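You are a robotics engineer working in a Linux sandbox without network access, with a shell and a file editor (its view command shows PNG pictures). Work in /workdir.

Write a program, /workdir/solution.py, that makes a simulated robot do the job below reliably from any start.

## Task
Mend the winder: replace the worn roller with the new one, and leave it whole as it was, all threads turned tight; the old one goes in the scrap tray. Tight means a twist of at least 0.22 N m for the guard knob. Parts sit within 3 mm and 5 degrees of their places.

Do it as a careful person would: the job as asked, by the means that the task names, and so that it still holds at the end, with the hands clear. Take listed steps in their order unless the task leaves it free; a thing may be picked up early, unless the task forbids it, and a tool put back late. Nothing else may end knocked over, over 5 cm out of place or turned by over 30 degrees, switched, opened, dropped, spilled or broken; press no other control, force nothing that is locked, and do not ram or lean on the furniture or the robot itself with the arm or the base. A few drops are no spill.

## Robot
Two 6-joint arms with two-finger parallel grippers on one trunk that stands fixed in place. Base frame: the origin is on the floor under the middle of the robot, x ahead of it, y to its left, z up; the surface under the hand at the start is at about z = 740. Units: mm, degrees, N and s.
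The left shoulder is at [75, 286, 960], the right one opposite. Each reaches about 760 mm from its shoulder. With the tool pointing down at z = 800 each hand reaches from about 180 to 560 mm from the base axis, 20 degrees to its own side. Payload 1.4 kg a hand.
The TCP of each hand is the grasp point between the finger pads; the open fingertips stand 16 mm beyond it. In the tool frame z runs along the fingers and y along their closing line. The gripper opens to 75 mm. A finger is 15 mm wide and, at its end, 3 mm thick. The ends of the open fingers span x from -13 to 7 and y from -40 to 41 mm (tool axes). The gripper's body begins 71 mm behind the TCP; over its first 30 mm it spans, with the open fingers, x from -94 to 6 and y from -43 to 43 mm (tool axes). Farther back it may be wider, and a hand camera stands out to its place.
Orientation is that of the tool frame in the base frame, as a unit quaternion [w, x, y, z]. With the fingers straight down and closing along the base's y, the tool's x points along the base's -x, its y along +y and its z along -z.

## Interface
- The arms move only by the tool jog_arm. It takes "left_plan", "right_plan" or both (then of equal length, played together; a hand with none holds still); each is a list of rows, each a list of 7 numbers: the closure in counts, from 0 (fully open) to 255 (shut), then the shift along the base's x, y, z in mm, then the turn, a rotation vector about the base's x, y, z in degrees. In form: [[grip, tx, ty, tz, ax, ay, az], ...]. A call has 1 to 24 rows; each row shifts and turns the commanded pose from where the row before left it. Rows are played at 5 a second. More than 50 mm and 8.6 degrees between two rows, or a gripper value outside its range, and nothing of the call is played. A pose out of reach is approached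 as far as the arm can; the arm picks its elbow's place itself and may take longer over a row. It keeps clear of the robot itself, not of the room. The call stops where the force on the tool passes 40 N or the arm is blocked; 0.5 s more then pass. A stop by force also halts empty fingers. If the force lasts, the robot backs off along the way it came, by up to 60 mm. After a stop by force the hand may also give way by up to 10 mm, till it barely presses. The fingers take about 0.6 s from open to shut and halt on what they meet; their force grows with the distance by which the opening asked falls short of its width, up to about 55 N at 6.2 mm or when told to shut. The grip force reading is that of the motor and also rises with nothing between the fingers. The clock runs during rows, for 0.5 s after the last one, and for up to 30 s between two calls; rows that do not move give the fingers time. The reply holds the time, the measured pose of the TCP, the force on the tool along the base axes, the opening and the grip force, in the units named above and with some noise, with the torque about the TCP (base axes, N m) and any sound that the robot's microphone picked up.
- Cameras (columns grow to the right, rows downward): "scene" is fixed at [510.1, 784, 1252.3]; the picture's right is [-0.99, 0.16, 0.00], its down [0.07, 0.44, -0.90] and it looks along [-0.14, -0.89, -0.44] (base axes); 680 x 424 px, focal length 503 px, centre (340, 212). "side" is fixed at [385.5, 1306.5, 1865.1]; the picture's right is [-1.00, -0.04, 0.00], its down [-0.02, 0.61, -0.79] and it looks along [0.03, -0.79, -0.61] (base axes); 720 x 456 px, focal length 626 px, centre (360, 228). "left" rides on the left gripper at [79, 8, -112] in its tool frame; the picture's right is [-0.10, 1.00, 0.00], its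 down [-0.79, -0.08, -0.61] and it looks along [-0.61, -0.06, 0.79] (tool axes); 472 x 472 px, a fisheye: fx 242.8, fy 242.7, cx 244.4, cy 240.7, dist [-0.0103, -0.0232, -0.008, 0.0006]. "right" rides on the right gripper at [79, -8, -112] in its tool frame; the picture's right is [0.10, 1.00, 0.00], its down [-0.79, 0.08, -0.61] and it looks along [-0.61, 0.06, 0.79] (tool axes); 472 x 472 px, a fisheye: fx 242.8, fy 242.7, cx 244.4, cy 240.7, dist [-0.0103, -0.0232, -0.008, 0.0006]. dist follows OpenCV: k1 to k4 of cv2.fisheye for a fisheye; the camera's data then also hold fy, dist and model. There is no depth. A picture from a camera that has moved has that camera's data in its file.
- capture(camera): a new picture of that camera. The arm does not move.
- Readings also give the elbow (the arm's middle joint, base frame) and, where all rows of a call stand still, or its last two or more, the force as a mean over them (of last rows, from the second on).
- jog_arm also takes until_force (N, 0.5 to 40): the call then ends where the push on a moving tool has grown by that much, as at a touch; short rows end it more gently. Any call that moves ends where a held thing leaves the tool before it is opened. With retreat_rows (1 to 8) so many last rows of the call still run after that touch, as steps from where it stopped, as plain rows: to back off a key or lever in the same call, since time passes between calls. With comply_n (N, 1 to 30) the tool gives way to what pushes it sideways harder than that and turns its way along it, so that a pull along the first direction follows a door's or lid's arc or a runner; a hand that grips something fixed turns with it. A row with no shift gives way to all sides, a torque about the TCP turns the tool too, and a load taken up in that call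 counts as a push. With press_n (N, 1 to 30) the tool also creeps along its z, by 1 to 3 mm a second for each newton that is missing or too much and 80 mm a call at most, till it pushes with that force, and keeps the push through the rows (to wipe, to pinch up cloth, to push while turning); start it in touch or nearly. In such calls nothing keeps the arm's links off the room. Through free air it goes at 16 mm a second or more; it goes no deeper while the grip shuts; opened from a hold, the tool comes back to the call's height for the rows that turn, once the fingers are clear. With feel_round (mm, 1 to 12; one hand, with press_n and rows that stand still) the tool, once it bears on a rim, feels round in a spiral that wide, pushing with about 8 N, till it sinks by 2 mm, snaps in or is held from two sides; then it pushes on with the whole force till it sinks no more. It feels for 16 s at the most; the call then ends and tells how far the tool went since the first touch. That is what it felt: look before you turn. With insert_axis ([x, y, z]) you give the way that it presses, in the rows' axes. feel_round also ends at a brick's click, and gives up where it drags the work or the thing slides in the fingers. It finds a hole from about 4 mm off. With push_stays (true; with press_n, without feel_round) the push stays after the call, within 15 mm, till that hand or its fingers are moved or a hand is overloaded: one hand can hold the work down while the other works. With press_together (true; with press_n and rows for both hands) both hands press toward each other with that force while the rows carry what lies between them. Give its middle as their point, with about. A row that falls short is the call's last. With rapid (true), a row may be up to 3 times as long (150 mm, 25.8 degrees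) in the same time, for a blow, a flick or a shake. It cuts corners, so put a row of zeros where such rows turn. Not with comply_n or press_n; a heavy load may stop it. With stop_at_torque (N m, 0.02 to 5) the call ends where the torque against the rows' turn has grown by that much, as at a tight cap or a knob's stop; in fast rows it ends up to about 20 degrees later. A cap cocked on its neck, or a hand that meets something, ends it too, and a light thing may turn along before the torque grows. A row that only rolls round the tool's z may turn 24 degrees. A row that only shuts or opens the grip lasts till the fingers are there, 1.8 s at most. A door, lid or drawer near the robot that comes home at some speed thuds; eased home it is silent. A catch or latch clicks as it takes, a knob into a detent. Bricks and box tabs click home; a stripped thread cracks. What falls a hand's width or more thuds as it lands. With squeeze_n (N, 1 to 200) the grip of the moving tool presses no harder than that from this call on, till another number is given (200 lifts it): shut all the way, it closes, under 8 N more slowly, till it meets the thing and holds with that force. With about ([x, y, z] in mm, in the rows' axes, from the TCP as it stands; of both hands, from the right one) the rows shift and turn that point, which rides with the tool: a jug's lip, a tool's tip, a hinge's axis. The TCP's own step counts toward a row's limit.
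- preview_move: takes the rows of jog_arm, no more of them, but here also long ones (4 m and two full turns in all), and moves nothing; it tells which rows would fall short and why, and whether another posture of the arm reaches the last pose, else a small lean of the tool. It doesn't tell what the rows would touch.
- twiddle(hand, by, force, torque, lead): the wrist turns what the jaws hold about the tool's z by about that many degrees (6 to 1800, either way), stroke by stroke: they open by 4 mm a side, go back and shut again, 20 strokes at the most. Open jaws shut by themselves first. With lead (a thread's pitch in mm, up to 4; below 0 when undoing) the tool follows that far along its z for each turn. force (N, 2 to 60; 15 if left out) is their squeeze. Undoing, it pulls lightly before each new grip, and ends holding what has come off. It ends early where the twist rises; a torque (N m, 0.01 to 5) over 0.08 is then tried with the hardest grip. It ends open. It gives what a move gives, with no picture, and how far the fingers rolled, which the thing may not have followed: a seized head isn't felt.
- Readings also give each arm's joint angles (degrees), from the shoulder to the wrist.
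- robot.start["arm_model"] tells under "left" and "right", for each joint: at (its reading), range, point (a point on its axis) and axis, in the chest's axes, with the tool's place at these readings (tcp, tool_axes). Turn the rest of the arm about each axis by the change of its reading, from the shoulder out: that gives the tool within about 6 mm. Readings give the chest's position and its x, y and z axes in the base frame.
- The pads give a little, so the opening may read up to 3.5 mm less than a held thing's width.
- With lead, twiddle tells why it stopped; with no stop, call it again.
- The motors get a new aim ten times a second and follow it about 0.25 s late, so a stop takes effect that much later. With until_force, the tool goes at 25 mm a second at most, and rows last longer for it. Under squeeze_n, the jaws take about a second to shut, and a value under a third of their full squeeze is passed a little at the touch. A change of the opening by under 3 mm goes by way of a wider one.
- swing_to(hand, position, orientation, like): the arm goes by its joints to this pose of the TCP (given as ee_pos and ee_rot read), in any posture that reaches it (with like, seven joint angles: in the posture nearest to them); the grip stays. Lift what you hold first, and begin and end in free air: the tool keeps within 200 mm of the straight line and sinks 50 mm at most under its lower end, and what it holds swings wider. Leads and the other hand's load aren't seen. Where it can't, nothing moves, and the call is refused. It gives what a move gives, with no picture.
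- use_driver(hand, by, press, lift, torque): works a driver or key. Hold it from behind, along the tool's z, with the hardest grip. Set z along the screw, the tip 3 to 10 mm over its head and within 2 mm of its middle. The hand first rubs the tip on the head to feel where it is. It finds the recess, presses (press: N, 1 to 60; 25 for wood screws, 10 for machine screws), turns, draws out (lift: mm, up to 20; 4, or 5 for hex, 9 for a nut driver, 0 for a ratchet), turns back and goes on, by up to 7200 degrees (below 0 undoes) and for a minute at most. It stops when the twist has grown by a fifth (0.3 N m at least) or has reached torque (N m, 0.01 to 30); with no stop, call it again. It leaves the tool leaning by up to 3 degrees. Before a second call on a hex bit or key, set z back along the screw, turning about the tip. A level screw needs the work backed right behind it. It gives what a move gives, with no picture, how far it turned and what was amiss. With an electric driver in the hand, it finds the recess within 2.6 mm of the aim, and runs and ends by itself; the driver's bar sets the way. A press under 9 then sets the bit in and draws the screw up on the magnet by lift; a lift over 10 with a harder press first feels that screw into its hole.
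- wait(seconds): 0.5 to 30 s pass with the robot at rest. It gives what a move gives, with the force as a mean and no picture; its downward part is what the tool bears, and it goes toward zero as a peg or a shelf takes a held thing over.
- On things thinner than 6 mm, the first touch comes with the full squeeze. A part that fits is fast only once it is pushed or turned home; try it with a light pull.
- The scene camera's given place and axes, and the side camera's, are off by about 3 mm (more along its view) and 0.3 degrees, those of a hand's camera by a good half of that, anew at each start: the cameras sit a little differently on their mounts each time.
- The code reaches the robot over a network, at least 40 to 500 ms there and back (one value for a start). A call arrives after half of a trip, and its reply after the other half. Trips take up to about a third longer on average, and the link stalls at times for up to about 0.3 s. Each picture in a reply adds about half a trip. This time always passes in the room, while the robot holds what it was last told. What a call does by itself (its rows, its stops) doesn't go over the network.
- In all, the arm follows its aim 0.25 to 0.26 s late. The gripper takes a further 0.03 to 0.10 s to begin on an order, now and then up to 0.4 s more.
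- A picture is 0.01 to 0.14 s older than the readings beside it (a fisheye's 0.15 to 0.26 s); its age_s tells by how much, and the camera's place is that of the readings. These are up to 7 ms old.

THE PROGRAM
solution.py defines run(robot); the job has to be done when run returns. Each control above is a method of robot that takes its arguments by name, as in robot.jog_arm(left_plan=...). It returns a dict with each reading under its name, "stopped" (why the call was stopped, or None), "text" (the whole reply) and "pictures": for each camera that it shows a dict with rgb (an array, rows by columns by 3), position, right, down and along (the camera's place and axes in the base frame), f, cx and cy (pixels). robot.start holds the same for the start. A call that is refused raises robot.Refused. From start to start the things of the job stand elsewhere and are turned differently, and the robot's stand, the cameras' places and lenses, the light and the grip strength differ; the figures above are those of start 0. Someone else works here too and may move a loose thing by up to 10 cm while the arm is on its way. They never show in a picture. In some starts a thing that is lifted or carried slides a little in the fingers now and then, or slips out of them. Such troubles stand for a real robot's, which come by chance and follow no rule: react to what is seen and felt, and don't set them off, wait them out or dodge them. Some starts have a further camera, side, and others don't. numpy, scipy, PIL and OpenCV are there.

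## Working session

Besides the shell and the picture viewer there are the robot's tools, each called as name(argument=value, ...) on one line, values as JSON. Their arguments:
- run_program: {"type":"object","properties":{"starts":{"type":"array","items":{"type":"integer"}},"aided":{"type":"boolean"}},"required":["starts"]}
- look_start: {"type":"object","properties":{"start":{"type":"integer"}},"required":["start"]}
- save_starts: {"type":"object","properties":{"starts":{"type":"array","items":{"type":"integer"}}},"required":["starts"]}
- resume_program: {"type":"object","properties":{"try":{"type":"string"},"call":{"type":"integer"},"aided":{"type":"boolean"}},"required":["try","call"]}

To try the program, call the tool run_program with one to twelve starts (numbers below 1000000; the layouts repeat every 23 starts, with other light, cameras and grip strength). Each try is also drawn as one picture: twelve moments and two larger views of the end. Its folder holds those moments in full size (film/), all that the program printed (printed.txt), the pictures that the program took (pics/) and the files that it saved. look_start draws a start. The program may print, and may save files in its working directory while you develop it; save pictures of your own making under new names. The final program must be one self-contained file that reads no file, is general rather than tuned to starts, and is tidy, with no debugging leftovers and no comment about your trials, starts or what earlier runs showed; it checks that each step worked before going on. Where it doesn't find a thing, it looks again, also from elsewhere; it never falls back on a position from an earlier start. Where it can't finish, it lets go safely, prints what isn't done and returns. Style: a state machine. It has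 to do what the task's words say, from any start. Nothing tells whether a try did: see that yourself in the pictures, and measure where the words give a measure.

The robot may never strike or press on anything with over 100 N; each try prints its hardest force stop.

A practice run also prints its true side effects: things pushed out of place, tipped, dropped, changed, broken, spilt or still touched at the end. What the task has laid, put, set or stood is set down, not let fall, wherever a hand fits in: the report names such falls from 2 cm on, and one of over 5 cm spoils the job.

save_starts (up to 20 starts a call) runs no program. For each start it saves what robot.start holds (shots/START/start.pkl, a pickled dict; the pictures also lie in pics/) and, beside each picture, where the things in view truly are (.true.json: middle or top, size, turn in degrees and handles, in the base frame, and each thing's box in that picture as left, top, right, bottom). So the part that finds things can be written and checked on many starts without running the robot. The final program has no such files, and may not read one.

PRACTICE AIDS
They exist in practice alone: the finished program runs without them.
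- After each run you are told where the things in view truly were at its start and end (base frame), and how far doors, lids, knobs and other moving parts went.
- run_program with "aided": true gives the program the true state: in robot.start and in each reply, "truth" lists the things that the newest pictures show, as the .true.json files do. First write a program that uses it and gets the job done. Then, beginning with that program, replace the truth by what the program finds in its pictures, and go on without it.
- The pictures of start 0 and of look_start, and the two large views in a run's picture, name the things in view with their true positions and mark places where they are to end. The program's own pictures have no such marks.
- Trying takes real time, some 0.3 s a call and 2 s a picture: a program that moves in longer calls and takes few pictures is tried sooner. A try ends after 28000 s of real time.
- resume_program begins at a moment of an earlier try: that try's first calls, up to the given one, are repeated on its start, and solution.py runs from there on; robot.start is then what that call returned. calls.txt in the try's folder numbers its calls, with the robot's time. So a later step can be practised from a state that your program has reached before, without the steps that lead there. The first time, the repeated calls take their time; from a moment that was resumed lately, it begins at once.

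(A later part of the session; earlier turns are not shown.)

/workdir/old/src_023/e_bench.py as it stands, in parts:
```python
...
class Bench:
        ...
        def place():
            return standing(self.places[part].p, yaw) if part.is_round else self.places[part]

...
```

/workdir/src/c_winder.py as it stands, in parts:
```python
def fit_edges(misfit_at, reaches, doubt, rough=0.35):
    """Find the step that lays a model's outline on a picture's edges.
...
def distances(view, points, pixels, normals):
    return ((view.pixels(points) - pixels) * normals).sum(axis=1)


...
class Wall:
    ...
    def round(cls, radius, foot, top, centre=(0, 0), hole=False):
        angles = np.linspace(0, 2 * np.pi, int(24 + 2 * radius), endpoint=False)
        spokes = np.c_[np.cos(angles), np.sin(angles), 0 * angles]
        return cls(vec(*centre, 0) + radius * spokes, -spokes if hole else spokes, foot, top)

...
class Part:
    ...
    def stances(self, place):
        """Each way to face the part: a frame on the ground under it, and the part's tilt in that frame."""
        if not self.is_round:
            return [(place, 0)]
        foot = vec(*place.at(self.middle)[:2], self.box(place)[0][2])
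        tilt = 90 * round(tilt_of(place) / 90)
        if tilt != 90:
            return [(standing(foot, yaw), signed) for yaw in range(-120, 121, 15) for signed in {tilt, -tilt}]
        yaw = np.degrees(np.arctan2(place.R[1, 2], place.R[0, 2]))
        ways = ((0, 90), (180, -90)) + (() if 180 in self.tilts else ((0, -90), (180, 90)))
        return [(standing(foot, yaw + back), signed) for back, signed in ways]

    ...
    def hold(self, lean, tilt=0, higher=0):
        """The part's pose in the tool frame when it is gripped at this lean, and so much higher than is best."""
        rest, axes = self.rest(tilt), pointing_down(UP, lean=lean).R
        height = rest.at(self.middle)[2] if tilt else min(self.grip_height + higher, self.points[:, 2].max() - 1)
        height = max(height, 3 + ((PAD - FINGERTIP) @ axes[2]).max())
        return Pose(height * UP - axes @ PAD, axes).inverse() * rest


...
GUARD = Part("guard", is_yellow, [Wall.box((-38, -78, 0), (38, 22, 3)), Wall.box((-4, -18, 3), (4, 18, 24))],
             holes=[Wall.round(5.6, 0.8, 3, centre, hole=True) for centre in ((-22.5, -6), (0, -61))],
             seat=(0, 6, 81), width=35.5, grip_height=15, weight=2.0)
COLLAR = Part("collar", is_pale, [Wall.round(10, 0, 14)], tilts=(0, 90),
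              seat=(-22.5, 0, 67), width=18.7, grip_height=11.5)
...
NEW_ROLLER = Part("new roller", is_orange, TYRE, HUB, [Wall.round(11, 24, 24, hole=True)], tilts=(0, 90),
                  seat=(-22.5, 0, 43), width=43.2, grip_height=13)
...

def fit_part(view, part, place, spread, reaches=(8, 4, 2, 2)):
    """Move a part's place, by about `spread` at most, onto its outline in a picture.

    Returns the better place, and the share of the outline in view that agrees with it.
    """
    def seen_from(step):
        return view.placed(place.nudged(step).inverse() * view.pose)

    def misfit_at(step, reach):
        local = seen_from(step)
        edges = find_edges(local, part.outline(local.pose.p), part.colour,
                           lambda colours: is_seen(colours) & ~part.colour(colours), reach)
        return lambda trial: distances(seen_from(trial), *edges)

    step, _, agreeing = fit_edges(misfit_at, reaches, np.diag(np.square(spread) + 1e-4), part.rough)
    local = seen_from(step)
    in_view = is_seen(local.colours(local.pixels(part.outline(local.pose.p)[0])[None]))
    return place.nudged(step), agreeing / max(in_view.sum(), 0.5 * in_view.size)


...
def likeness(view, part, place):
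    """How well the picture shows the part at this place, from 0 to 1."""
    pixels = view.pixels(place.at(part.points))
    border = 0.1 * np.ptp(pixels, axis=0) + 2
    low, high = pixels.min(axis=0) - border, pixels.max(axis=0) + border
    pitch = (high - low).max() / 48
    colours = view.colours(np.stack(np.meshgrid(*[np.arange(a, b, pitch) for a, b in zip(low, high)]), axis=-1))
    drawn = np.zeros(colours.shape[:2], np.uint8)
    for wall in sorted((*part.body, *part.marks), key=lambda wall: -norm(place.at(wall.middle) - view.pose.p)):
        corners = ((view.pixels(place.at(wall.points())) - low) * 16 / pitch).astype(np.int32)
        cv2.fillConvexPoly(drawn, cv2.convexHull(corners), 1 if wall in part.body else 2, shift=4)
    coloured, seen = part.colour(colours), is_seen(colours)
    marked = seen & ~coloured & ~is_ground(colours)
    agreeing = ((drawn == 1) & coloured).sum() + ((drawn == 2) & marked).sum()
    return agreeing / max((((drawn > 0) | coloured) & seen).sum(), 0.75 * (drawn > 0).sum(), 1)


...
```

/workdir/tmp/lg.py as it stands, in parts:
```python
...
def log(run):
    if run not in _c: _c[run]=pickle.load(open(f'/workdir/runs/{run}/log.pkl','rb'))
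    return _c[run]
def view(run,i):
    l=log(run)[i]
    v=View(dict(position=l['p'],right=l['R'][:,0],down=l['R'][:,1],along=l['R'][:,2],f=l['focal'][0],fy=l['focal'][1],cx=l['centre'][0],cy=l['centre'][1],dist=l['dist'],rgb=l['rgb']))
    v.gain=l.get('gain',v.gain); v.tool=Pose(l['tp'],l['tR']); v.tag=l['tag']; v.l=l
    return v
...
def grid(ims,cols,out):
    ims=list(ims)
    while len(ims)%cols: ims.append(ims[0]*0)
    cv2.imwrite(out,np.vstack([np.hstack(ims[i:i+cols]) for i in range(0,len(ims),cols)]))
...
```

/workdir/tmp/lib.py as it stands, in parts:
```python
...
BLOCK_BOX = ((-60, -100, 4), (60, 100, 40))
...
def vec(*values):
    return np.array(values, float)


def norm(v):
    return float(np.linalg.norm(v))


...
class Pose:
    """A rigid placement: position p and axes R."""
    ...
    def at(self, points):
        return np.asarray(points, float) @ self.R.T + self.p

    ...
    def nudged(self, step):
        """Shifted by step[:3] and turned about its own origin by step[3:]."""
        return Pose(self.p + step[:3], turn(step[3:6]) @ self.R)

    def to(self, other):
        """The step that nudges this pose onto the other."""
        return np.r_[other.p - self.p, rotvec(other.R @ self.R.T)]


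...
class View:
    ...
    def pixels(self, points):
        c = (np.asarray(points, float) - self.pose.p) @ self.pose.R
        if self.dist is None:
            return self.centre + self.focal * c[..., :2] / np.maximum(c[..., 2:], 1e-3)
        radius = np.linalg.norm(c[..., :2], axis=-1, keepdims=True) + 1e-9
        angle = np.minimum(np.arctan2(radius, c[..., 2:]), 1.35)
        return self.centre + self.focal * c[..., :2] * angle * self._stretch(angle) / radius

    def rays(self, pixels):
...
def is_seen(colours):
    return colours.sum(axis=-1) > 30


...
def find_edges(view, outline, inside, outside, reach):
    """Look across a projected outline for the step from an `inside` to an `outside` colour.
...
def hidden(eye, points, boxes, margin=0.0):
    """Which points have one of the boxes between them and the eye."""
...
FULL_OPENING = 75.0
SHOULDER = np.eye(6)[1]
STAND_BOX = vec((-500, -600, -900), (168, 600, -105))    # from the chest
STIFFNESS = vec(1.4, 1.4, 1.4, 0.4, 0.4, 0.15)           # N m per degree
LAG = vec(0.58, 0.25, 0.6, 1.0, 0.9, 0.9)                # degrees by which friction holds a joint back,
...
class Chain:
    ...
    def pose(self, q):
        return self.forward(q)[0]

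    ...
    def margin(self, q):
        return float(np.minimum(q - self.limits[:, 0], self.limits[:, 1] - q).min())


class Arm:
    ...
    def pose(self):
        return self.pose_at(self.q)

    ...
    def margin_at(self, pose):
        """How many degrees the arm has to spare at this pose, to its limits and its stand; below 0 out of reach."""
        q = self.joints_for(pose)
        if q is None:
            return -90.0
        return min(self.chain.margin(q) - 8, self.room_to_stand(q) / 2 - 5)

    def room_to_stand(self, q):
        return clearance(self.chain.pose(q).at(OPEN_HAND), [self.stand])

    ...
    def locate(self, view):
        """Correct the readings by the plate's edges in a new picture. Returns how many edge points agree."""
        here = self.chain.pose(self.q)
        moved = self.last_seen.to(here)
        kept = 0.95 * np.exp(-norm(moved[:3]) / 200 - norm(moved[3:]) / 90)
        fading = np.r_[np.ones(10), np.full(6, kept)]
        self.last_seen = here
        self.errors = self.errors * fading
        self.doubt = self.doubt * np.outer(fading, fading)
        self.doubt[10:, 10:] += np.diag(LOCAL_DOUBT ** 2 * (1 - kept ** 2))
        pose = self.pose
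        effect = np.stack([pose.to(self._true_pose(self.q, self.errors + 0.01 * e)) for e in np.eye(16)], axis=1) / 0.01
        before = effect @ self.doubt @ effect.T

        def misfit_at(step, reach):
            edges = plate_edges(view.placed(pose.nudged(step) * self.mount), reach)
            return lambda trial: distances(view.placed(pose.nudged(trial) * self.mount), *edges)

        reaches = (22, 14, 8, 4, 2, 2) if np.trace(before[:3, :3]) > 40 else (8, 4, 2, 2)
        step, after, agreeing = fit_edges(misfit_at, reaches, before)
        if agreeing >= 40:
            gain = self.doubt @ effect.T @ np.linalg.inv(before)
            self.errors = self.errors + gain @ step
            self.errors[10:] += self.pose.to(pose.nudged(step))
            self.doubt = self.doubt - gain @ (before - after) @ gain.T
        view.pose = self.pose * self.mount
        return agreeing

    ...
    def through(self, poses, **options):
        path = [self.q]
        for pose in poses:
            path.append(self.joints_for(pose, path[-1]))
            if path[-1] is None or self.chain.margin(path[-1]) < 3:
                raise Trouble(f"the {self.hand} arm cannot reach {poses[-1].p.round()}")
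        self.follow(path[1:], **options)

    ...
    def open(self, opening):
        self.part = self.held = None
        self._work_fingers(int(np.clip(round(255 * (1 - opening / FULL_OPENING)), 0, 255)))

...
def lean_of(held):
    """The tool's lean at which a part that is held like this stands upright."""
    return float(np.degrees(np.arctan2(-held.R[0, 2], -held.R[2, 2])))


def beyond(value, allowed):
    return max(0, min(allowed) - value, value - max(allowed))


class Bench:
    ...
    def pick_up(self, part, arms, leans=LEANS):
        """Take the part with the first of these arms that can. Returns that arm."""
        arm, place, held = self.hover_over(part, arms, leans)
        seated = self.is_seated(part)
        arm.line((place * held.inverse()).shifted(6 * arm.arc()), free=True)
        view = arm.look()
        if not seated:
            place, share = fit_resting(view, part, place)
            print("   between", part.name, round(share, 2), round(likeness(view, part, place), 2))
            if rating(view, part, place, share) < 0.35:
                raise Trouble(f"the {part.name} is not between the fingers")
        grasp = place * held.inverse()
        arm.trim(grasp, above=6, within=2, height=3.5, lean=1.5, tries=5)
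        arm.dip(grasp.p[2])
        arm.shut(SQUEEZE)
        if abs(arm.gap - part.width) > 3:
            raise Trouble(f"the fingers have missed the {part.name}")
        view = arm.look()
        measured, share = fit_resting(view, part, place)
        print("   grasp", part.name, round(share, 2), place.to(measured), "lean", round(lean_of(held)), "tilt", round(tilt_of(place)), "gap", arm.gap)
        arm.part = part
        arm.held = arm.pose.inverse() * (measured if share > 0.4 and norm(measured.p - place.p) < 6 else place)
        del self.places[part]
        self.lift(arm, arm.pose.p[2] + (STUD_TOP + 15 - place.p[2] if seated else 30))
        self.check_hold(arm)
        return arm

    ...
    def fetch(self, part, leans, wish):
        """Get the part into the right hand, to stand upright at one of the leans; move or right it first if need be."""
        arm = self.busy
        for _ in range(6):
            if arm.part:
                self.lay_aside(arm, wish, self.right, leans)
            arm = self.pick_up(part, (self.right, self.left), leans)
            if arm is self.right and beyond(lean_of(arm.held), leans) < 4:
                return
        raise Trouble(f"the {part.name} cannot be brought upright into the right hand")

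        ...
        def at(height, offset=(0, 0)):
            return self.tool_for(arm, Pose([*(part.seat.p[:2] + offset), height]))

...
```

```bash
cd /workdir && cat > tmp/ed.py <<'E'
def sub(f,a,b):
    f='/workdir/src/'+f
    s=open(f).read(); assert s.count(a)==1,(f,a,s.count(a)); open(f,'w').write(s.replace(a,b))
E
cd tmp && python3 - <<'E'
from ed import sub
sub('c_winder.py','''    def misfit_at(step, reach):
        local = seen_from(step)
        edges = find_edges(local, part.outline(local.pose.p), part.colour,
                           lambda colours: is_seen(colours) & ~part.colour(colours), reach)
        return lambda trial: distances(seen_from(trial), *edges)

    step, _, agreeing = fit_edges(misfit_at, reaches, np.diag(np.square(spread) + 1e-4), part.rough)
    local = seen_from(step)
    in_view = is_seen(local.colours(local.pixels(part.outline(local.pose.p)[0])[None]))
    return place.nudged(step), agreeing / max(in_view.sum(), 0.5 * in_view.size)
''','''    def outline_at(step):
        """The part's outline, and which of its points are in view."""
        outline = part.outline(seen_from(step).pose.p)
        points = place.nudged(step).at(outline[0])
        return outline, is_seen(view.colours(view.pixels(points)[None]))[0] & ~behind_block(view, points)

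    def misfit_at(step, reach):
        outline, in_view = outline_at(step)
        in_view |= not in_view.any()
        edges = find_edges(seen_from(step), [column[in_view] for column in outline], part.colour,
                           lambda colours: is_seen(colours) & ~part.colour(colours), reach)
        return lambda trial: distances(seen_from(trial), *edges)

    step, _, agreeing = fit_edges(misfit_at, reaches, np.diag(np.square(spread) + 1e-4), part.rough)
    in_view = outline_at(step)[1]
    return place.nudged(step), agreeing / max(in_view.sum(), 0.5 * in_view.size)
''')
sub('c_winder.py','''def fit_part(view''','''def behind_block(view, points):
    return hidden(view.pose.p, np.atleast_2d(points), [BLOCK_BOX], 2.0)


def fit_part(view''')
sub('c_winder.py','''    colours = view.colours(np.stack(np.meshgrid(*[np.arange(a, b, pitch) for a, b in zip(low, high)]), axis=-1))
''','''    grid = np.stack(np.meshgrid(*[np.arange(a, b, pitch) for a, b in zip(low, high)]), axis=-1)
    abreast = view.pose.p + norm(place.at(part.middle) - view.pose.p) * view.rays(grid.reshape(-1, 2))
    colours = view.colours(grid) * ~behind_block(view, abreast).reshape(*grid.shape[:2], 1)
''')
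sub('c_winder.py',"for yaw in range(-120, 121, 15) for signed","for yaw in range(-120, 121, 10) for signed")
sub('d_arm.py','''        return min(self.chain.margin(q) - 8, self.room_to_stand(q) / 2 - 5)''','''        return min(self.chain.margin(q) - 8, (q[ELBOW] - LEAST_BEND) / 3, self.room_to_stand(q) / 2 - 5)''')
sub('d_arm.py','''SHOULDER = np.eye(6)[1]
''','''SHOULDER = np.eye(6)[1]
ELBOW, LEAST_BEND = 2, 35.0                              # a straighter arm strays far from its readings
''')
sub('d_arm.py',"self.chain.margin(path[-1]) < 3:","self.chain.margin(path[-1]) < 3 or path[-1][ELBOW] < LEAST_BEND - 9:")
sub('d_arm.py',"if agreeing >= 40:","if agreeing >= 30:")
sub('e_bench.py',"""        if not seated:
            place, share""","""        if not seated and not behind_block(view, place.at(part.middle))[0]:
            place, share""")
sub('e_bench.py',"""            if arm is self.right and beyond(lean_of(arm.held), leans) < 4:
""","""            lean = lean_of(arm.held)
            if arm is self.right and beyond(lean, leans) < 4 and norm(arm.held.p - part.hold(lean).p) < 6:
""")
E
cd ..; cat src/[a-x]_*.py > tmp/lib.py; (cd tmp; python3 p1.py) ; sed -n '/STATE fit_new_roller/,/STATE fit_knob/p' runs/024_start8/printed.txt | grep -v TEXT | cut -c1-170
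```

```text
0 [435 -50] [ -46 -284]|S-60,120,0|K[  20 -270]y-0|G0l5c1[-120  -80]y-0|C0l-0c0[-100 -330]y-30|W0l-0c0[-120   40]y90|l:y-0l10c2 tray y-0 t0|r:y10l-0c0|r:y10l-0c0|r:y-0l5c1|r:y10l-0c0|3.3s
1 [ 485 -100] [ -73 -341]|S-60,120,0|K[ -40 -270]y-0|G0l5c1[-120  -80]y-0|C0l-0c0[  20 -330]y-0|W0l-0c0[-120  100]y90|l:y-0l10c2 tray y-0 t0|r:y-0l-0c0|r:y10l-0c0|r:y-0l5c1|r:y10l-0c0|3.7s
2 [ 435 -100] [ -57 -288]|S-60,120,0|K[  20 -270]y-0|G0l-0c0[-120  -80]y-0|C0l-0c0[-100 -390]y-0|W0l-0c0[-120  100]y90|l:y-0l10c2 tray y-0 t0|r:y10l-0c0|r:y10l-0c0|r:y-0l5c1|r:y10l-0c0|3.0s
3 [ 435 -150] [  44 -326]|S-60,120,0|K[ -40 -270]y-0|G0l-0c0[-120  -80]y-0|C0l-0c0[-100 -330]y-0|W0l-0c0[-120  160]y75|l:y-0l10c2 tray y-0 t0|r:y-0l10c2|r:y10l-0c0|r:y-0l5c1|r:y10l-0c0|1.1s
4 [ 485 -100] [97 69]|S-60,120,0|K[ -40 -270]y-0|G0l5c1[-120  -80]y-0|C0l-0c0[-100 -330]y-0|W0l-0c0[-120  100]y90|l:y-0l10c2 tray y-0 t0|r:y-0l30c16|r:y10l-0c0|r:y-0l5c1|r:y10l-0c0|2.3s
5 [ 485 -100] [ -34 -310]|S-60,120,0|K[  20 -270]y-0|G0l5c1[-120  -80]y-0|C0l-0c0[-100 -390]y-0|W0l-0c0[-120  100]y90|l:y-0l10c2 tray y-0 t0|r:y30l-0c1|r:y10l-0c0|r:y-0l5c1|r:y10l-0c0|2.4s
6 [ 485 -150] [-131 -277]|S-60,120,0|K[ -40 -270]y-0|G0l5c1[-120  -80]y-0|C0l-0c0[-100 -330]y-30|W0l-0c0[-120  160]y75|l:y-0l10c2 tray y-0 t0|r:y10l-0c1|r:y10l-0c0|r:y-0l5c1|r:y10l-0c0|1.3s
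7 [ 485 -150] [ -32 -275]|S-60,120,0|K[-100 -330]y-15|G0l5c1[-120  -80]y-0|C0l-0c0[-100 -390]y-0|W0l-0c0[-120  160]y75|l:y-0l10c2 tray y-0 t0|r:y10l-0c0|r:y10l-0c0|r:y-0l5c1|r:y10l-0c0|2.2s
8 [385 -50] [-119   62]|S-60,120,0|K[ -40 -270]y-0|G0l-0c0[  20 -330]y-0|C0l-0c0[-100 -330]y-0|W0l-0c0[-120  -20]y90|l:y-80l-0c2 tray y-0 t0|r:y80l-0c2|r:y40l-0c1|r:y-0l-0c0|r:y10l-0c0|3.3s
9 [435   0] [  -4 -280]|S-60,120,0|K[-100 -270]y-0|G0l10c2[-120  -20]y-0|C0l5c1[-100 -330]y-0|W0l5c1[-120  100]y90|l:y-0l10c2 tray y-0 t0|r:y10l5c1|r:y10l5c1|r:y-0l10c2|r:y10l-0c0|8.7s
10 [435   0] [  46 -257]|S-60,120,0|K[ -40 -270]y-0|G0l10c2[-120  -20]y-0|C0l5c1[-100 -330]y-0|W0l5c1[-120  100]y90|l:y-0l10c2 tray y-0 t0|r:y-0l10c2|r:y10l5c1|r:y-0l10c2|r:y10l-0c0|9.0s
11 [485 -50] [  86 -335]|S-60,120,5|K[ -40 -270]y-0|G0l15c2[-120  -20]y-0|C0l5c1[-100 -330]y-0|W0l5c1[-120  100]y90|l:y-0l10c2 tray y-0 t0|r:y-0l25c7|r:y10l5c1|r:y-0l15c2|r:y10l5c1|3.8s
12 [485 -50] [  93 -284]|S-60,120,5|K[ -40 -270]y-0|G0l15c2[-120  -20]y-0|C0l5c1[-100 -330]y-0|W0l5c1[-120  100]y90|l:y-0l10c2 tray y-0 t0|r:y-0l25c9|r:y10l5c1|r:y-0l15c2|r:y10l5c1|4.3s
13 [435   0] [  61 -311]|S-60,120,0|K[ -40 -270]y-0|G0l10c2[-120  -20]y-0|C0l5c1[-100 -330]y-0|W0l5c1[-120  100]y90|l:y-0l10c2 tray y-0 t0|r:y-0l20c3|r:y10l5c1|r:y-0l10c2|r:y10l-0c0|9.3s
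14 [485 -50] [ 98 -35]|S-60,120,5|K[ -40 -270]y-0|G0l15c2[-120  -20]y-0|C0l5c1[-100 -330]y-0|W0l5c1[-120  100]y90|l:y-0l10c2 tray y-0 t0|r:y-10l30c23|r:y10l5c1|r:y-0l15c2|r:y10l5c1|4.6s
15 [ 485 -100] [ -81 -362]|S-60,120,0|K[ -40 -270]y-0|G0l5c1[-120  -80]y-0|C0l-0c0[  20 -330]y-0|W0l-0c0[-120  100]y90|l:y-0l10c2 tray y-0 t0|r:y10l-0c0|r:y10l-0c0|r:y-0l5c1|r:y10l-0c0|2.8s
16 [435 -50] [-101 -152]|S-60,120,0|K[ -40 -270]y-0|G0l5c1[-120  -20]y-0|C0l-0c0[-100 -330]y-0|W0l-0c0[-120  100]y90|l:y-0l10c2 tray y-0 t0|r:y-0l-0c0|r:y10l-0c0|r:y-0l10c2|r:y10l-0c0|3.1s
17 [ 485 -150] [-142 -144]|S-60,120,0|K[ -40 -270]y-0|G0l5c1[-120  -20]y-0|C0l-0c0[-100 -330]y-0|W0l-0c0[-120  160]y75|l:y-0l10c2 tray y-0 t0|r:y-60l-0c2|r:y10l-0c0|r:y-0l10c2|r:y10l-0c0|1.2s
18 [ 485 -150] [ -88 -282]|S-60,120,0|K[ -40 -270]y-0|G0l5c1[-120  -80]y-0|C0l-0c0[-100 -390]y-0|W0l-0c0[-120  160]y75|l:y-0l10c2 tray y-0 t0|r:y20l5c1|r:y10l-0c0|r:y-0l5c1|r:y10l-0c0|1.5s
19 [ 485 -100] [ -76 -279]|S-60,120,0|K[  20 -270]y-0|G0l5c1[-120  -80]y-0|C0l-0c0[-100 -390]y-0|W0l-0c0[-120  100]y90|l:y-0l10c2 tray y-0 t0|r:y10l-0c0|r:y10l-0c0|r:y-0l5c1|r:y10l-0c0|2.7s
20 [435 -50] [   3 -335]|S-60,120,0|K[ -40 -270]y-0|G0l5c1[-120  -80]y-0|C0l-0c0[-100 -330]y-0|W0l-0c0[-120   40]y90|l:y-0l10c2 tray y-0 t0|r:y10l-0c0|r:y10l-0c0|r:y-0l5c1|r:y10l-0c0|2.5s
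21 [ 385 -150] [-136   -5]|S-60,120,0|K[ -40 -270]y-0|G0l-0c0[  20 -330]y-0|C0l-0c0[-100 -330]y-0|W0l-0c0[-120  160]y75|l:y-80l-0c2 tray y-0 t0|r:y70l-0c4|r:y40l-0c1|r:y-0l-0c0|r:y10l-0c0|2.0s
22 [ 435 -150] [-138 -157]|S-60,120,0|K[ -40 -270]y-0|G0l-0c0[-100 -330]y-0|C0l-0c0[ -40 -330]y-0|W0l-0c0[-120  160]y75|l:y-0l10c2 tray y-0 t0|r:y10l-0c0|r:y-0l-0c0|r:y-0l-0c0|r:y10l-0c0|2.8s
STATE fit_new_roller call 192 t 407.2
  pic 38 call 197 r n 54 d 0.2 at [-119.5   57.8   66.5] 90
  pic 39 call 199 r n 44 d 0.2 at [-117.4   63.3   27.5] 90
   between new roller 0.64 0.93
  pic 40 call 202 r n 46 d 0.3 at [-118.7   61.4   24.1] 90
   grasp new roller 0.62 [0.31 0.17 0.   0.   0.   0.  ] lean 0 tilt 0 gap 43.3
  pic 41 call 204 r n 42 d 0.2 at [-118.8   60.1   52.7] 90
   hold new roller [0.92 0.92 0.91 0.86] [-0.18 -1.61  1.89 -0.26  0.89  0.  ]
  pic 42 call 207 r n 169 d 1.4 at [-26.6  -2.5 126.3] 0
   hold new roller [0.93 0.93 0.94 0.92] [-1.91  0.11  2.11 -0.25  1.33 -0.  ]
  pic 43 call 209 r n 162 d 0.4 at [-24.4  -0.7 114.2] 0
   over 87.0 [-21.86   0.32  90.04] [ 0.19  0.24  0.95  0.23 -0.18  0.03]
   in [-23.66  -1.74  82.84] [0.8, 0.1, 1.5]
   lowered 0 [-4.   -0.13 34.47]
  pic 44 call 216 r n 158 d 0.6 at [-28.6  -1.9 124.7] 0
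   hold new roller [0.67 0.66 0.51 0.49] [ 1.14  0.63  1.79 -0.03 -3.69 -0.01]
  pic 45 call 218 r n 160 d 0.4 at [-23.9  -0.3 115.6] 0
   over 87.0 [-21.38   0.67  91.4 ] [-0.27 -0.1  -0.41  0.16 -0.11  0.34]
   in [-25.81  -1.65  78.79] [0.1, 0.2, -0.8]
   lowered 0 [-0.48  0.93 28.79]
  pic 46 call 224 r n 178 d 0.5 at [-21.    1.6 131.9] 0
   hold new roller [0.72 0.61 0.53 0.53] [ 0.85  0.19  3.55 -0.13 -3.2  -0.01]
  pic 47 call 226 r n 162 d 0.5 at [-22.6  -0.6 114.7] -1
   over 87.0 [-20.12   0.4   90.52] [-0.04  0.12  0.47  0.25 -0.17  0.67]
   in [-24.49  -1.75  78.33] [-0.2, -0.6, -0.8]
   lowered 0 [-0.43  0.65 28.74]
  pic 48 call 232 r n 169 d 0.2 at [-20.9   1.8 132.2] 0
   hold new roller [0.73 0.61 0.53 0.52] [ 0.63  0.09  3.92 -0.33 -3.65 -0.01]
  pic 49 call 234 r n 159 d 0.5 at [-23.6   1.8 117. ] 0
   over 87.0 [-22.84   1.1   90.77] [-0.26 -0.42  0.23  0.    0.   -0.31]
   in [-26.64  -1.32  78.91] [-1.1, -0.6, -1.0]
   lowered 0 [-4.47  1.22 28.45]
  pic 50 call 242 r n 173 d 0.4 at [-28.5  -0.7 124.4] 0
   hold new roller [0.62 0.57 0.56 0.46] [-0.46  0.8   2.05 -1.37 -1.08  0.  ]
  pic 51 call 244 r n 161 d 0.1 at [-23.    4.3 115.3] -1
   over 87.0 [-21.24   1.56  91.51] [-0.3   0.24 -0.52  0.8   0.15  0.38]
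   in [-25.25  -1.13  79.85] [-2.3, -0.9, -1.1]
   lowered 0 [-4.39  0.59 28.96]
  pic 52 call 253 r n 174 d 0.2 at [-27.5  -0.1 124.6] 0
   hold new roller [0.62 0.58 0.56 0.45] [-0.45  0.65  1.97 -1.07 -0.88  0.  ]
  pic 53 call 255 r n 159 d 0.2 at [-23.1  -0.5 114.2] 0
   over 87.0 [-21.72  -0.37  90.29] [-0.03 -0.54  0.69  0.18 -0.36 -0.09]
   in [-25.91  -2.66  79.36] [-1.7, -1.8, -0.4]
   lowered 0 [-4.47  0.62 28.52]
fit_new_roller: the new roller does not go over its pin
STATE fit_new_roller call 263 t 551.6
  pic 54 call 266 r n 90 d 3.1 at [  16.3 -268.4   60.3] 1
   hold new roller [0.6  0.55 0.54 0.45] [-0.4   0.76  1.96 -1.28 -0.91  0.  ]
   lowered 0 [2.38 3.36 2.42]
  pic 55 call 272 r n 88 d 0.6 at [  21.7 -267.5   72.5] 0
  pic 56 call 275 r n 87 d 0.9 at [  29.5 -263.8   65.9] 0
  pic 57 call 277 r n 68 d 0.8 at [  34.  -266.5   28. ] 1
   between new roller 0.9 0.91
  pic 58 call 282 r n 75 d 1.2 at [  30.1 -268.1   22.2] 0
   grasp new roller 0.86 [ 0.43  1.5  -0.    0.   -0.   -0.  ] lean 0 tilt 0 gap 43.0
  pic 59 call 284 r n 84 d 0.5 at [  30.7 -267.5   50.5] 0
   hold new roller [0.92 0.92 0.92 0.84] [ 0.57 -0.04 -1.05 -0.08 -0.4  -0.  ]
  pic 60 call 288 r n 169 d 2.1 at [-21.2   0.6 125.3] 0
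   hold new roller [0.92 0.92 0.92 0.82] [ 0.11 -0.03 -0.95 -0.31  2.57 -0.  ]
  pic 61 call 290 r n 167 d 0.7 at [-20.    0.8 115. ] 1
   over 87.0 [-20.92   1.11  91.47] [-0.61 -0.36 -0.47 -0.22  0.18 -0.16]
   in [-23.12  -0.95  78.65] [-0.9, 0.1, -1.0]
   lowered 0 [ 0.64  0.29 -0.18]
  pic 62 call 298 r n 160 d 0.6 at [-20.8   0.5 110.1] 0
STATE fit_collar call 298 t 616.0
  pic 63 call 303 r n 88 d 3.1 at [  20.7 -328.6   68.6] 0
  pic 64 call 305 r n 76 d 0.9 at [  23.1 -330.4   26.9] 0
   between collar 0.3 0.4
  pic 65 call 309 r n 77 d 0.8 at [  23.6 -330.2   21.3] 0
   grasp collar 0.48 [-0.49  1.23 -0.   -0.   -0.    0.  ] lean 0 tilt 0 gap 19.1
  pic 66 call 311 r n 89 d 0.5 at [  22.5 -329.7   52.7] 0
   hold collar [0.55 0.54 0.55 0.33] [-0.07 -0.16 -1.06  0.1  -0.07 -0.  ]
  pic 67 call 315 r n 169 d 2.1 at [-20.8  -0.7 124.6] 0
   hold collar [0.47 0.48 0.35 0.37] [ 0.27 -0.08 -1.87 -0.11  0.08 -0.  ]
  pic 68 call 317 r n 158 d 0.3 at [-20.2   1.3 115.8] 0
   over 87.0 [-21.5    0.96  90.78] [-0.02 -0.26  0.22 -0.06  0.17 -0.07]
   in [-23.21  -0.54  81.33] [-1.7, -1.4, -0.3]
   lowered 0 [0.44 0.42 0.26]
  pic 69 call 325 r n 179 d 0.2 at [-20.9  -0.3 133.4] 0
STATE fit_guard call 325 t 663.6
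  pic 70 call 328 r n 91 d 3.1 at [ -99.9 -330.5   69.9] 0
  pic 71 call 330 r n 70 d 0.6 at [ -94.  -332.3   31.1] 0
   between guard 0.71 0.93
  pic 72 call 333 r n 72 d 0.2 at [ -99.9 -330.8   24.4] 0
   grasp guard 0.81 [-0.18  0.12  0.   -0.    0.    0.  ] lean 0 tilt 0 gap 35.7
  pic 73 call 335 r n 88 d 0.2 at [-100.6 -329.9   54.1] 0
   hold guard [0.85 0.84 0.83 0.76] [-1.37  0.76  1.02 -0.95  0.24  0.22]
  pic 74 call 338 r n 168 d 2.4 at [ -2.6   6.2 139. ] 0
   hold guard [0.89 0.87 0.88 0.87] [-1.38  0.83  0.99 -0.69  0.31 -0.04]
  pic 75 call 340 r n 156 d 0.8 at [  3.    7.9 126.8] -1
   over 95.5 [  1.32   7.07 100.47] [-0.62 -0.35 -0.97 -0.41 -0.2  -0.15]
  pic 76 call 344 r n 164 d 0.5 at [ -1.2   6.6 117.8] 0
   over 89.0 [ 0.67  6.83 93.38] [-0.23 -0.22 -0.41 -0.05 -0.95 -0.14]
   in [ 1.26  7.34 92.06] [-0.3, -0.2, 2.4]
  pic 77 call 347 r n 164 d 0.6 at [  0.2   8.  137.3] 0
   hold guard [0.87 0.87 0.87 0.85] [-1.38  0.79  0.95 -0.66  0.16 -0.06]
  pic 78 call 349 r n 166 d 0.6 at [ -1.1   7.5 126.3] 0
   over 95.5 [ 1.21  6.68 99.33] [-0.59 -0.02  0.16 -0.27 -0.41  0.11]
  pic 79 call 361 r n 172 d 1.0 at [ -2.6   6.  118. ] 0
   over 89.0 [ 0.33  6.72 93.49] [ 0.14 -0.09 -0.53 -0.07 -0.86 -0.42]
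   in [-0.28  7.24 92.29] [0.4, 0.2, 1.7]
  pic 80 call 366 r n 169 d 0.2 at [  0.7   8.3 138.1] 0
   hold guard [0.88 0.88 0.87 0.86] [-1.46  0.75  1.25 -0.32  0.26 -0.01]
  pic 81 call 368 r n 174 d 0.4 at [  1.4   8.8 126.6] 0
   over 95.5 [  2.14   7.28 100.6 ] [ 0.07 -0.76 -1.11  0.06 -0.15 -0.1 ]
  pic 82 call 371 r n 166 d 0.8 at [ -0.7   6.5 119.7] 0
   over 89.0 [ 2.36  6.1  94.15] [-0.21  0.2  -1.16  0.6  -0.43  0.35]
   in [ 0.01  4.19 82.39] [-2.9, -2.2, -1.9]
   lowered 0 [ 0.39 -0.18  0.31]
  pic 83 call 387 r n 180 d 0.8 at [ -0.2   6.5 150.8] 0
STATE fit_knob call 387 t 763.6
```

```bash
cd /workdir && cat > tmp/th.py <<'E'
import sys,glob,re,numpy as np
np.set_printoptions(precision=1,suppress=True,linewidth=200,sign=' ',floatmode='fixed')
def arrs(l): return [np.array(a.replace(',',' ').split(),float) for a in re.findall(r'\[([^\]]*)\]',l)]
for part in ('guard','collar','roller','knob'):
  print('=====',part)
  for d in sorted(sum([glob.glob(f'/workdir/runs/{r}_*') for r in sys.argv[1].split(',')],[])):
    st=''; o=[]; hold=None; n=0; off=None
    for l in open(d+'/printed.txt'):
        if l.startswith('STATE'): st=l.split()[1]
        if l.startswith('  pic'): n=int(l.split()[6])
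        if part not in st: continue
        if l.startswith('   grasp'): o.append(f'G(n{n} s{l.split("[")[0].split()[-1]})')
        if l.startswith('   hold'):
            hold=arrs(l)[1]
            if st.startswith('take'): off=hold
        if st.startswith('fit'):
            if l.startswith('   over'): over=arrs(l)[0]
            if l.startswith('   in ') and '[' in l: o.append(f'h{hold[:3]} o{over[:2]} z{arrs(l)[0][2]:.0f}')
            if l.startswith('   on '): o.append(f'h{hold[:3]} o{over[:2]} on{arrs(l)[0]}')
            if l.startswith('   turned'): o.append(f't{arrs(l)[0]}')
            if l.startswith('   lowered'): o.append(f'L{arrs(l)[0]}')
    print(d[-7:].replace('start',''),'off',off[:3] if off is not None else '',' '.join(o[1:])[:520])
E
python3 tmp/th.py 024
```

```text
===== guard
_1 off [-1.6  1.0  0.8] G(n140 s0.77) h[-1.9  0.6  0.8] o[ 0.9  5.9] z82 L[ 0.7 -0.6  0.9]
11 off [-0.1  1.0  0.7] G(n149 s0.57) h[-1.9  0.4  0.4] o[ 1.4  6.4] z82 L[ 0.6 -0.4  0.7]
14 off [-0.4  1.1  1.4] G(n128 s0.75) h[-1.8  0.6  0.6] o[ 0.1  6.6] z87 h[-1.8  0.7  0.7] o[ 1.3  6.3] z82 L[ 0.3 -0.4  0.6]
_2 off [-0.3  0.9  1.2] G(n135 s0.74) h[-1.6  0.4  0.5] o[ 0.3  6.2] z82 L[ 0.5 -0.5  1.1]
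21 off [ 0.1  1.2  1.4] G(n159 s0.5) G(n93 s0.69) h[-1.7  1.5 -0.1] o[ 1.5  6.3] z93 h[-1.6  1.3  0.4] o[ 0.9  6.4] z93 h[-1.7  1.2  0.5] o[ 3.1  6.2] z92 h[-1.6  1.2  0.4] o[-0.2  7.1] z93 h[-1.4  1.1 -0.2] o[ 0.7  8.1] z92 h[-1.7  1.2  0.6] o[ 0.7  4.9] z83 L[ 0.3 -1.2  1.6]
22 off [-1.1  1.1  0.8] G(n73 s0.76) h[-1.7  1.2  2.0] o[ 1.1  6.7] z91 h[-1.7  1.3  2.3] o[ 0.6  6.2] z84 L[ 1.2 -0.4 -0.4]
_4 off [-0.6  1.0  1.3] 
_6 off [-0.7  1.1  1.5] G(n127 s0.73) h[-1.8  0.8  0.9] o[ 0.1  6.1] z84 L[ 0.4 -0.4  0.3]
_7 off [-0.3  1.2  1.1] G(n130 s0.71) h[-1.6  0.5  0.3] o[ 1.1  7.0] z82 L[ 0.3 -0.3  0.6]
_8 off [-0.6  0.8  1.4] G(n72 s0.81) h[-1.4  0.8  1.0] o[ 0.7  6.8] z92 h[-1.4  0.8  0.9] o[ 0.3  6.7] z92 h[-1.5  0.8  1.2] o[ 2.4  6.1] z82 L[ 0.4 -0.2  0.3]
===== collar
_1 off [ 0.7 -0.6  1.8] G(n73 s0.56) h[ 0.2 -0.3 -1.3] o[-21.4   0.7] z79 L[ 0.7 -0.1 -0.5]
11 off [ 0.4 -1.0  2.7] G(n83 s0.4) h[ 0.5 -0.1 -6.9] o[-20.9   0.6] z79 L[-0.1  2.7  0.6]
14 off [ 0.4 -0.8  1.5] G(n85 s0.54) h[ 0.4 -0.1 -2.0] o[-21.6   0.5] z76 L[-0.4  0.0  0.3]
_2 off [ 0.4 -0.2 -0.1] G(n92 s0.79) h[ 0.2 -0.0 -0.7] o[-21.5   0.4] z79 L[ 0.9 -1.1  0.3]
21 off [ 0.8 -0.3  2.5] G(n76 s0.67) h[-0.3  0.1 -0.4] o[-20.8   0.8] z77 L[-0.3  1.2 -0.6]
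22 off [ 0.7 -1.0  1.5] G(n93 s0.64) h[-0.4 -0.2  0.1] o[-21.1   0.3] z78 L[ 0.4  0.5 -1.3]
_4 off [ 0.5  0.0  0.2] 
_6 off [ 0.3 -0.1 -0.2] G(n84 s0.59) h[ 0.1 -0.5 -1.2] o[-22.4   0.5] z79 L[ 1.0  0.7  0.3]
_7 off [ 0.5  0.2  1.6] G(n81 s0.54) h[ 0.0 -0.5 -1.0] o[-22.0   0.5] z76 L[-0.0  0.6  0.1]
_8 off [ 0.6  0.3  1.9] G(n77 s0.48) h[ 0.3 -0.1 -1.9] o[-21.5   1.0] z81 L[ 0.4  0.4  0.3]
===== roller
_1 off [ 0.0  0.6 -1.8] G(n128 s0.9) G(n69 s0.72) h[ 0.1  0.1 -1.1] o[-22.6  -0.1] z76 L[-0.3  0.7  0.1]
11 off [ 0.1  0.7 -2.0] G(n105 s0.8) G(n40 s0.66) h[ 0.1 -0.1 -0.8] o[-21.0   0.6] z77 L[ 1.0 -0.7  0.2]
14 off [ 0.1  0.6 -1.8] G(n72 s0.8) G(n0 s0.52) h[ 1.2  0.1 -1.4] o[-21.4   0.7] z86 h[ 0.8  0.1 -0.7] o[-21.7   0.2] z80 L[ 0.8  0.7 -1.1]
_2 off [-0.1  0.5 -1.7] G(n46 s0.34) G(n74 s0.66) h[ 0.5  0.2 -1.7] o[-22.0   0.2] z81 L[-0.1 -0.8  0.3]
21 off [-0.8  0.9 -2.6] G(n55 s0.7) G(n55 s0.84) h[ 0.9 -0.1 -2.8] o[-21.9  -0.1] z77 L[ 1.1  0.1 -0.4]
22 off [-0.1  0.8 -2.4] G(n112 s0.76) G(n83 s0.69) h[ 0.5  0.4 -2.2] o[-21.4   1.0] z77 L[ 1.1 -1.4  0.9]
_4 off [ 0.8 -0.2 -0.9] G(n43 s0.94)
_6 off [ 0.2  0.6 -1.9] G(n65 s0.84) G(n106 s0.67) h[ 0.1  0.1 -1.0] o[-22.0   0.0] z77 L[-0.4  1.0 -0.1]
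_7 off [ 0.1  0.5 -1.7] G(n81 s0.84) G(n69 s0.71) G(n67 s0.74) h[-0.3  0.0 -0.3] o[-20.1   0.5] z73 L[ 0.4 -1.1 -1.2]
_8 off [ 0.1  0.6 -1.6] G(n49 s0.55) G(n46 s0.62) h[-1.9  0.1  2.1] o[-21.9   0.3] z83 L[-4.0 -0.1 34.5] h[ 1.1  0.6  1.8] o[-21.4   0.7] z79 L[-0.5  0.9 28.8] h[ 0.8  0.2  3.5] o[-20.1   0.4] z78 L[-0.4  0.7 28.7] h[ 0.6  0.1  3.9] o[-22.8   1.1] z79 L[-4.5  1.2 28.4] h[-0.5  0.8  2.0] o[-21.2   1.6] z80 L[-4.4  0.6 29.0] h[-0.5  0.7  2.0] o[-21.7  -0.4] z79 L[-4.5  0.6 28.5] L[ 2.4  3.4  2.4] G(n75 s0.86) h[ 0.1 -0.0 -0.9] o[-20.9   1.1] z79 L[ 0.6  0.3 -0.2]
===== knob
_1 off [ 0.1 -0.3 -3.0] h[ 0.2  0.2 -0.8] o[  1.5 -54.9] on[ -0.8 -55.6  93.7] t[ -5.2 -53.4  93.2]
11 off [-0.1 -0.5 -3.1] h[ 0.1  0.1 -0.5] o[  0.5 -54.9] on[ -2.1 -55.5  92.9] t[ -4.9 -52.2  92.5]
14 off [-0.2  0.1 -3.0] h[ 0.2  0.1 -0.7] o[  0.3 -55.2] on[ -2.2 -54.8  93.1] t[ -1.8 -51.2  92.5]
_2 off [ 0.2 -0.2 -2.4] h[ 0.1  0.1 -0.1] o[  0.4 -55.0] on[ -0.5 -55.8  91.0] t[ -0.3 -53.4  90.6]
21 off [ 0.5 -0.6 -2.6] h[ 0.1  0.2 -0.8] o[  0.9 -54.2] on[ -0.5 -55.3  93.0] t[ -5.1 -55.6  92.2]
22 off [ 0.0 -0.4 -2.8] h[ 0.1  0.0 -0.5] o[  1.1 -54.4] on[ -0.5 -54.6  91.8] t[ -3.4 -54.4  91.1]
_4 off [ 0.2 -0.3 -0.9] 
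_6 off [-0.1  0.0 -4.3] h[ 0.0 -0.1 -0.2] o[  0.2 -54.7] on[ -1.1 -54.4  92.9] t[ -2.1 -52.2  92.0]
_7 off [-0.0  0.1 -3.7] h[ 0.2  0.2 -0.7] o[  1.4 -54.8] on[ -1.7 -55.2  93.2] t[ -1.8 -52.6  92.9]
_8 off [ 0.3 -0.1 -0.8] h[ 0.4  0.2 -1.4] o[  1.7 -54.5] on[ -0.8 -55.7  94.0] t[  1.9 -53.1  93.2]
```

```bash
cd /workdir/tmp && cat > g1.py <<'E'
from lg import *
import glob,sys
name=sys.argv[1]; part={'guard':GUARD,'roller':NEW_ROLLER,'collar':COLLAR}[name]
for d in sorted(glob.glob('/workdir/runs/024_*')):
    run=d.split('/')[-1]; L=log(run)
    for i,l in enumerate(L):
        if l['part']==part.name and L[i-1]['part'] is None:
            held=Pose(*l['held']); o=[]
            for j in (i-1,i,i+1):
                v=view(run,j); P=v.tool*held
                f,sh=fit_part(v,part,P,vec(3,3,3,2,2,2),(4,2,2))
                s=P.to(f); o.append(f'{s.round(1)} {sh:.2f}')
            print(run[-2:],l['tag'][:8],L[i-1]['n'],*o)
E
python3 g1.py guard; python3 g1.py roller
```

```text
t1 take_off 134 [-2.8  1.2  2.5  0.1 -0.3  1. ] 0.71 [-2.8  1.3  2.2 -0.1 -0.3  0.9] 0.81 [-2.1  1.1  1.5 -0.4 -0.8  0.8] 0.80
t1 fit_guar 140 [-0.3  0.4  0.3 -0.4  0.7 -0.2] 0.78 [-1.6  0.6  0.6 -0.4 -0.4 -0.1] 0.81 [-2.3  0.6  1.4  0.1 -0.   0.2] 0.72
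11 take_off 114 [-1.1  1.2  2.  -0.  -0.5  0.3] 0.64 [-1.1  1.2  1.8 -0.  -0.3  0.2] 0.77 [-0.1  1.   0.7 -0.8 -0.8 -0.1] 0.87
11 fit_guar 149 [-0.5  0.4  0.4 -0.3  0.7 -0.1] 0.67 [-1.9  0.6  0.7 -0.4 -0.5  0.1] 0.77 [-2.7  0.6  1.3  0.1  0.   0.4] 0.81
14 take_off 102 [-1.2  1.3  2.3 -0.1 -0.1  0. ] 0.77 [-1.3  1.2  2.5  0.2 -0.2  0.1] 0.63 [-0.5  1.2  1.5 -0.6 -0.6 -0. ] 0.81
14 fit_guar 128 [-0.5  0.5  0.5 -0.3  0.8 -0.2] 0.83 [-1.9  0.6  0.9 -0.3 -0.4  0.1] 0.70 [-2.5  0.7  1.6  0.2 -0.1  0.3] 0.76
t2 take_off 191 [-0.9  1.   2.2  0.1  0.2  0.1] 0.76 [-0.8  1.   2.  -0.  -0.1  0. ] 0.82 [-0.4  1.   1.5 -0.3 -0.5 -0. ] 0.87
t2 fit_guar 135 [-0.4  0.3  0.3 -0.2  0.9 -0.1] 0.82 [-1.6  0.4  0.5 -0.3 -0.4  0. ] 0.84 [-2.2  0.4  1.2  0.2 -0.   0.3] 0.66
21 take_off 159 [-0.8  1.4  2.2 -0.3  0.3 -0.1] 0.74 [-0.8  1.3  2.4 -0.1  0.3 -0.1] 0.72 [-0.   1.3  1.7 -0.6 -0.1  0.1] 0.88
21 fit_guar 93 [-0.6  1.4  2.  -0.2  1.2 -0.3] 0.86 [-0.9  1.8 -0.5 -0.6 -0.7 -0.1] 0.82 [-1.9  1.6  0.5  0.1 -0.5 -0. ] 0.83
22 take_off 188 [-1.9  1.1  2.5  0.2  0.1  0.6] 0.70 [-1.8  1.2  1.8 -0.3  0.1  0.4] 0.71 [-1.2  1.1  1.1 -0.5 -0.2  0.2] 0.77
22 fit_guar 73 [-0.8  1.1  1.6 -0.6  1.1 -0.3] 0.86 [-1.5  1.2  1.7 -0.5 -0.  -0.2] 0.81 [-2.   1.3  2.4 -0.3  0.3 -0.1] 0.79
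t4 take_off 89 [-1.4  1.2  1.9 -0.2  0.1  0. ] 0.78 [-1.3  1.2  1.8 -0.2  0.  -0. ] 0.77 [-0.8  1.1  1.5 -0.4 -0.4 -0.2] 0.81
t6 take_off 113 [-1.2  1.2  2.1 -0.  -0.4  0.2] 0.75 [-1.1  1.1  2.2  0.2 -0.3  0.2] 0.59 [-0.8  1.2  1.7 -0.3 -0.6  0. ] 0.76
t6 fit_guar 127 [-0.6  0.6  0.7 -0.4  1.  -0.3] 0.77 [-2.   0.8  1.1 -0.4 -0.2  0.1] 0.79 [-2.2  0.9  1.3 -0.2 -0.   0.1] 0.65
t7 take_off 154 [-1.2  1.   2.2  0.1  0.1  0.2] 0.74 [-0.8  1.2  1.7 -0.3 -0.2  0. ] 0.78 [-0.4  1.3  1.2 -0.9 -0.8  0.1] 0.79
t7 fit_guar 130 [-0.3  0.2  0.3 -0.2  0.9 -0.1] 0.78 [-1.7  0.6  0.6 -0.4 -0.4  0.2] 0.83 [-2.2  0.5  1.1  0.1 -0.   0.3] 0.72
t8 take_off 162 [-0.6  1.   1.4 -0.6 -0.2 -0. ] 0.77 [-0.7  1.   1.3 -0.6 -0.2  0.2] 0.81 [-0.9  0.9  1.8 -0.5  0.2  0.4] 0.72
t8 fit_guar 72 [-0.4  0.5  0.8 -0.4  1.4 -0.2] 0.82 [-1.9  0.8  1.9 -0.6  0.7  0.5] 0.76 [-1.6  0.9  1.3 -0.5  0.4  0.1] 0.80
t1 fit_new_ 69 [ 0.7  0.1 -1.6  0.3  1.6 -0. ] 0.86 [ 0.7  0.1 -1.7  0.5  1.7 -0. ] 0.89 [ 0.1  0.1 -1.1  0.2  2.4 -0. ] 0.98
11 fit_new_ 40 [ 1.2 -0.  -1.3 -0.4  1.1 -0. ] 0.74 [ 1.5  0.1 -1.6 -0.3  1.   0. ] 0.70 [ 0.3 -0.1 -1.  -0.5  1.7 -0. ] 0.66
14 fit_new_ 0 [-0.9 -0.1  0.6 -0.2  0.6 -0. ] 0.79 [ 1.2  0.1 -0.8  0.   0.3 -0. ] 0.73 [-0.4  0.1  0.3  0.1  1.7 -0. ] 0.81
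t2 fit_new_ 74 [ 0.6  0.2 -1.8  0.2  2.3 -0. ] 0.94 [ 0.6  0.2 -1.9  0.2  2.4 -0. ] 0.93 [ 0.4  0.2 -1.6  0.4  2.  -0. ] 0.84
21 fit_new_ 55 [-0.1 -0.4 -0.9  1.1  2.3 -0. ] 0.93 [-0.2 -0.5 -1.   1.2  2.8 -0. ] 0.91 [-0.  -0.2 -0.6 -0.7  1.2  0. ] 0.89
22 fit_new_ 83 [ 0.8  0.7 -2.6  0.2  2.2 -0. ] 0.94 [ 0.8  0.7 -2.6  0.1  2.2 -0. ] 0.95 [ 0.5  0.4 -2.1  0.5  2.4 -0. ] 0.96
t6 fit_new_ 106 [ 0.3  0.1 -1.3 -0.8  2.3 -0. ] 0.92 [ 0.3  0.2 -1.2 -0.6  2.2  0. ] 0.92 [-0.   0.  -0.9 -0.1  2.4 -0. ] 0.93
t7 fit_new_ 67 [-0.1 -0.  -0.5 -0.2  1.9 -0. ] 0.92 [-0.   0.1 -0.6  0.1  1.9  0. ] 0.88 [-0.4  0.  -0.3 -0.1  2.1 -0. ] 0.91
t8 fit_new_ 46 [-0.4 -2.1  2.5 -0.8  1.2  0. ] 0.88 [-0.2 -2.   2.3 -0.8  0.8 -0. ] 0.91 [-2.5  0.1  2.8 -0.3  1.7 -0. ] 0.96
t8 fit_new_ 75 [ 0.5  0.1 -0.9  0.3 -0.5 -0. ] 0.91 [ 0.6  0.  -0.9  0.  -0.7 -0. ] 0.94 [ 0.  -0.  -0.8 -0.3  2.6 -0. ] 0.95
```

```bash
cd /workdir/tmp && cat > g2.py <<'E'
from lg import *
import glob,sys
for d in sorted(glob.glob('/workdir/runs/024_*')):
    run=d.split('/')[-1]; L=log(run); o=[]
    a=[i for i,l in enumerate(L) if l['tag']=='take_off_guard hover_over'][:1]+[i for i,l in enumerate(L) if l['tag']=='fit_guard find' and abs(l['tp'][1]-6)<10 and l['tp'][2]>130][-1:]
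    for i in a:
        v=view(run,i)
        for sp in (vec(3,3,3,2,2,2),vec(3,3,0,0,0,2)):
            f,sh=fit_part(v,GUARD,GUARD.seat,sp,(4,2,2)); o.append(f'{GUARD.seat.to(f).round(1)}')
        o.append(str([t['centre'] for t in L[i]['truth'] if t['name']=='roller guard']))
    print(run[-2:],*o)
E
python3 g2.py
```

```text
t1 [-0.9 -0.   1.9 -0.6 -1.   0. ] [-0.4 -0.1  0.  -0.  -0.   0.3] [[485.0, -122.0, 833.0]] [-1.7  0.2  2.1 -0.2 -0.1 -0. ] [-0.8  0.3  0.  -0.  -0.   0.1] [[484.0, -121.0, 833.0]]
11 [-1.4  0.   2.  -0.4 -0.2  0.1] [ 0.3 -0.8  0.  -0.  -0.   0.1] [[485.0, -72.0, 833.0]] [-1.4 -0.3  1.7 -0.5 -0.3 -0. ] [ 0.3 -1.2  0.  -0.  -0.   0.3] [[485.0, -72.0, 833.0]]
14 [-1.2  0.2  1.9 -0.5 -0.  -0.1] [ 0.3  0.2  0.  -0.  -0.  -0. ] [[485.0, -72.0, 833.0]] [-1.8  0.4  1.6 -0.6 -0.1  0.2] [-0.6  0.6  0.  -0.  -0.   0.2] [[485.0, -71.0, 833.0]]
t2 [-0.7 -0.2  1.8 -0.3  0.   0. ] [-0.  -0.6  0.  -0.  -0.   0.1] [[435.0, -122.0, 833.0]] [-1.6 -0.   1.7 -0.1  0.2  0.1] [-0.6 -0.6  0.  -0.  -0.   0.1] [[434.0, -121.0, 833.0]]
21 [-1.2 -0.1  2.5 -0.2  0.1 -0. ] [-0.   0.2  0.  -0.  -0.  -0.3] [[385.0, -172.0, 833.0]] [-1.9  0.1  2.7  0.1  0.2  0. ] [-1.2 -0.1  0.  -0.  -0.   0.1] [[384.0, -171.0, 833.0]]
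22 [-0.8 -0.3  2.1 -0.3 -0.1 -0. ] [ 0.1 -0.2  0.  -0.  -0.  -0.2] [[435.0, -172.0, 833.0]] [-1.5  0.1  2.3  0.2  0.3  0.1] [-0.5 -0.6  0.  -0.  -0.  -0.1] [[434.0, -171.0, 833.0]]
t4 [-0.6  1.2  1.7 -0.6  0.2  0.1] [ 0.8  0.1  0.  -0.  -0.   0.4] [[485.0, -122.0, 833.0]]
t6 [-0.6  1.3  1.3 -0.8 -0.  -0.1] [ 0.1  1.3  0.  -0.  -0.   0.2] [[485.0, -172.0, 833.0]] [-1.3  0.8  1.6 -0.4  0.1 -0. ] [-0.4  0.3  0.  -0.  -0.   0.2] [[484.0, -171.0, 833.0]]
t7 [-0.9 -0.2  1.8 -0.2 -0.1  0.1] [-0.3 -0.5  0.  -0.  -0.   0.3] [[485.0, -172.0, 833.0]] [-1.1  0.5  1.2 -0.8  0.  -0.1] [-0.2  0.6  0.  -0.  -0.   0.2] [[484.0, -171.0, 833.0]]
t8 [-0.7  0.1  1.7 -0.5  0.  -0.1] [-0.1  0.2  0.  -0.  -0.   0. ] [[385.0, -72.0, 833.0]] [-1.2  0.2  1.5 -0.2  0.1 -0.1] [-0.8 -0.1  0.  -0.  -0.  -0. ] [[384.0, -71.0, 833.0]]
```

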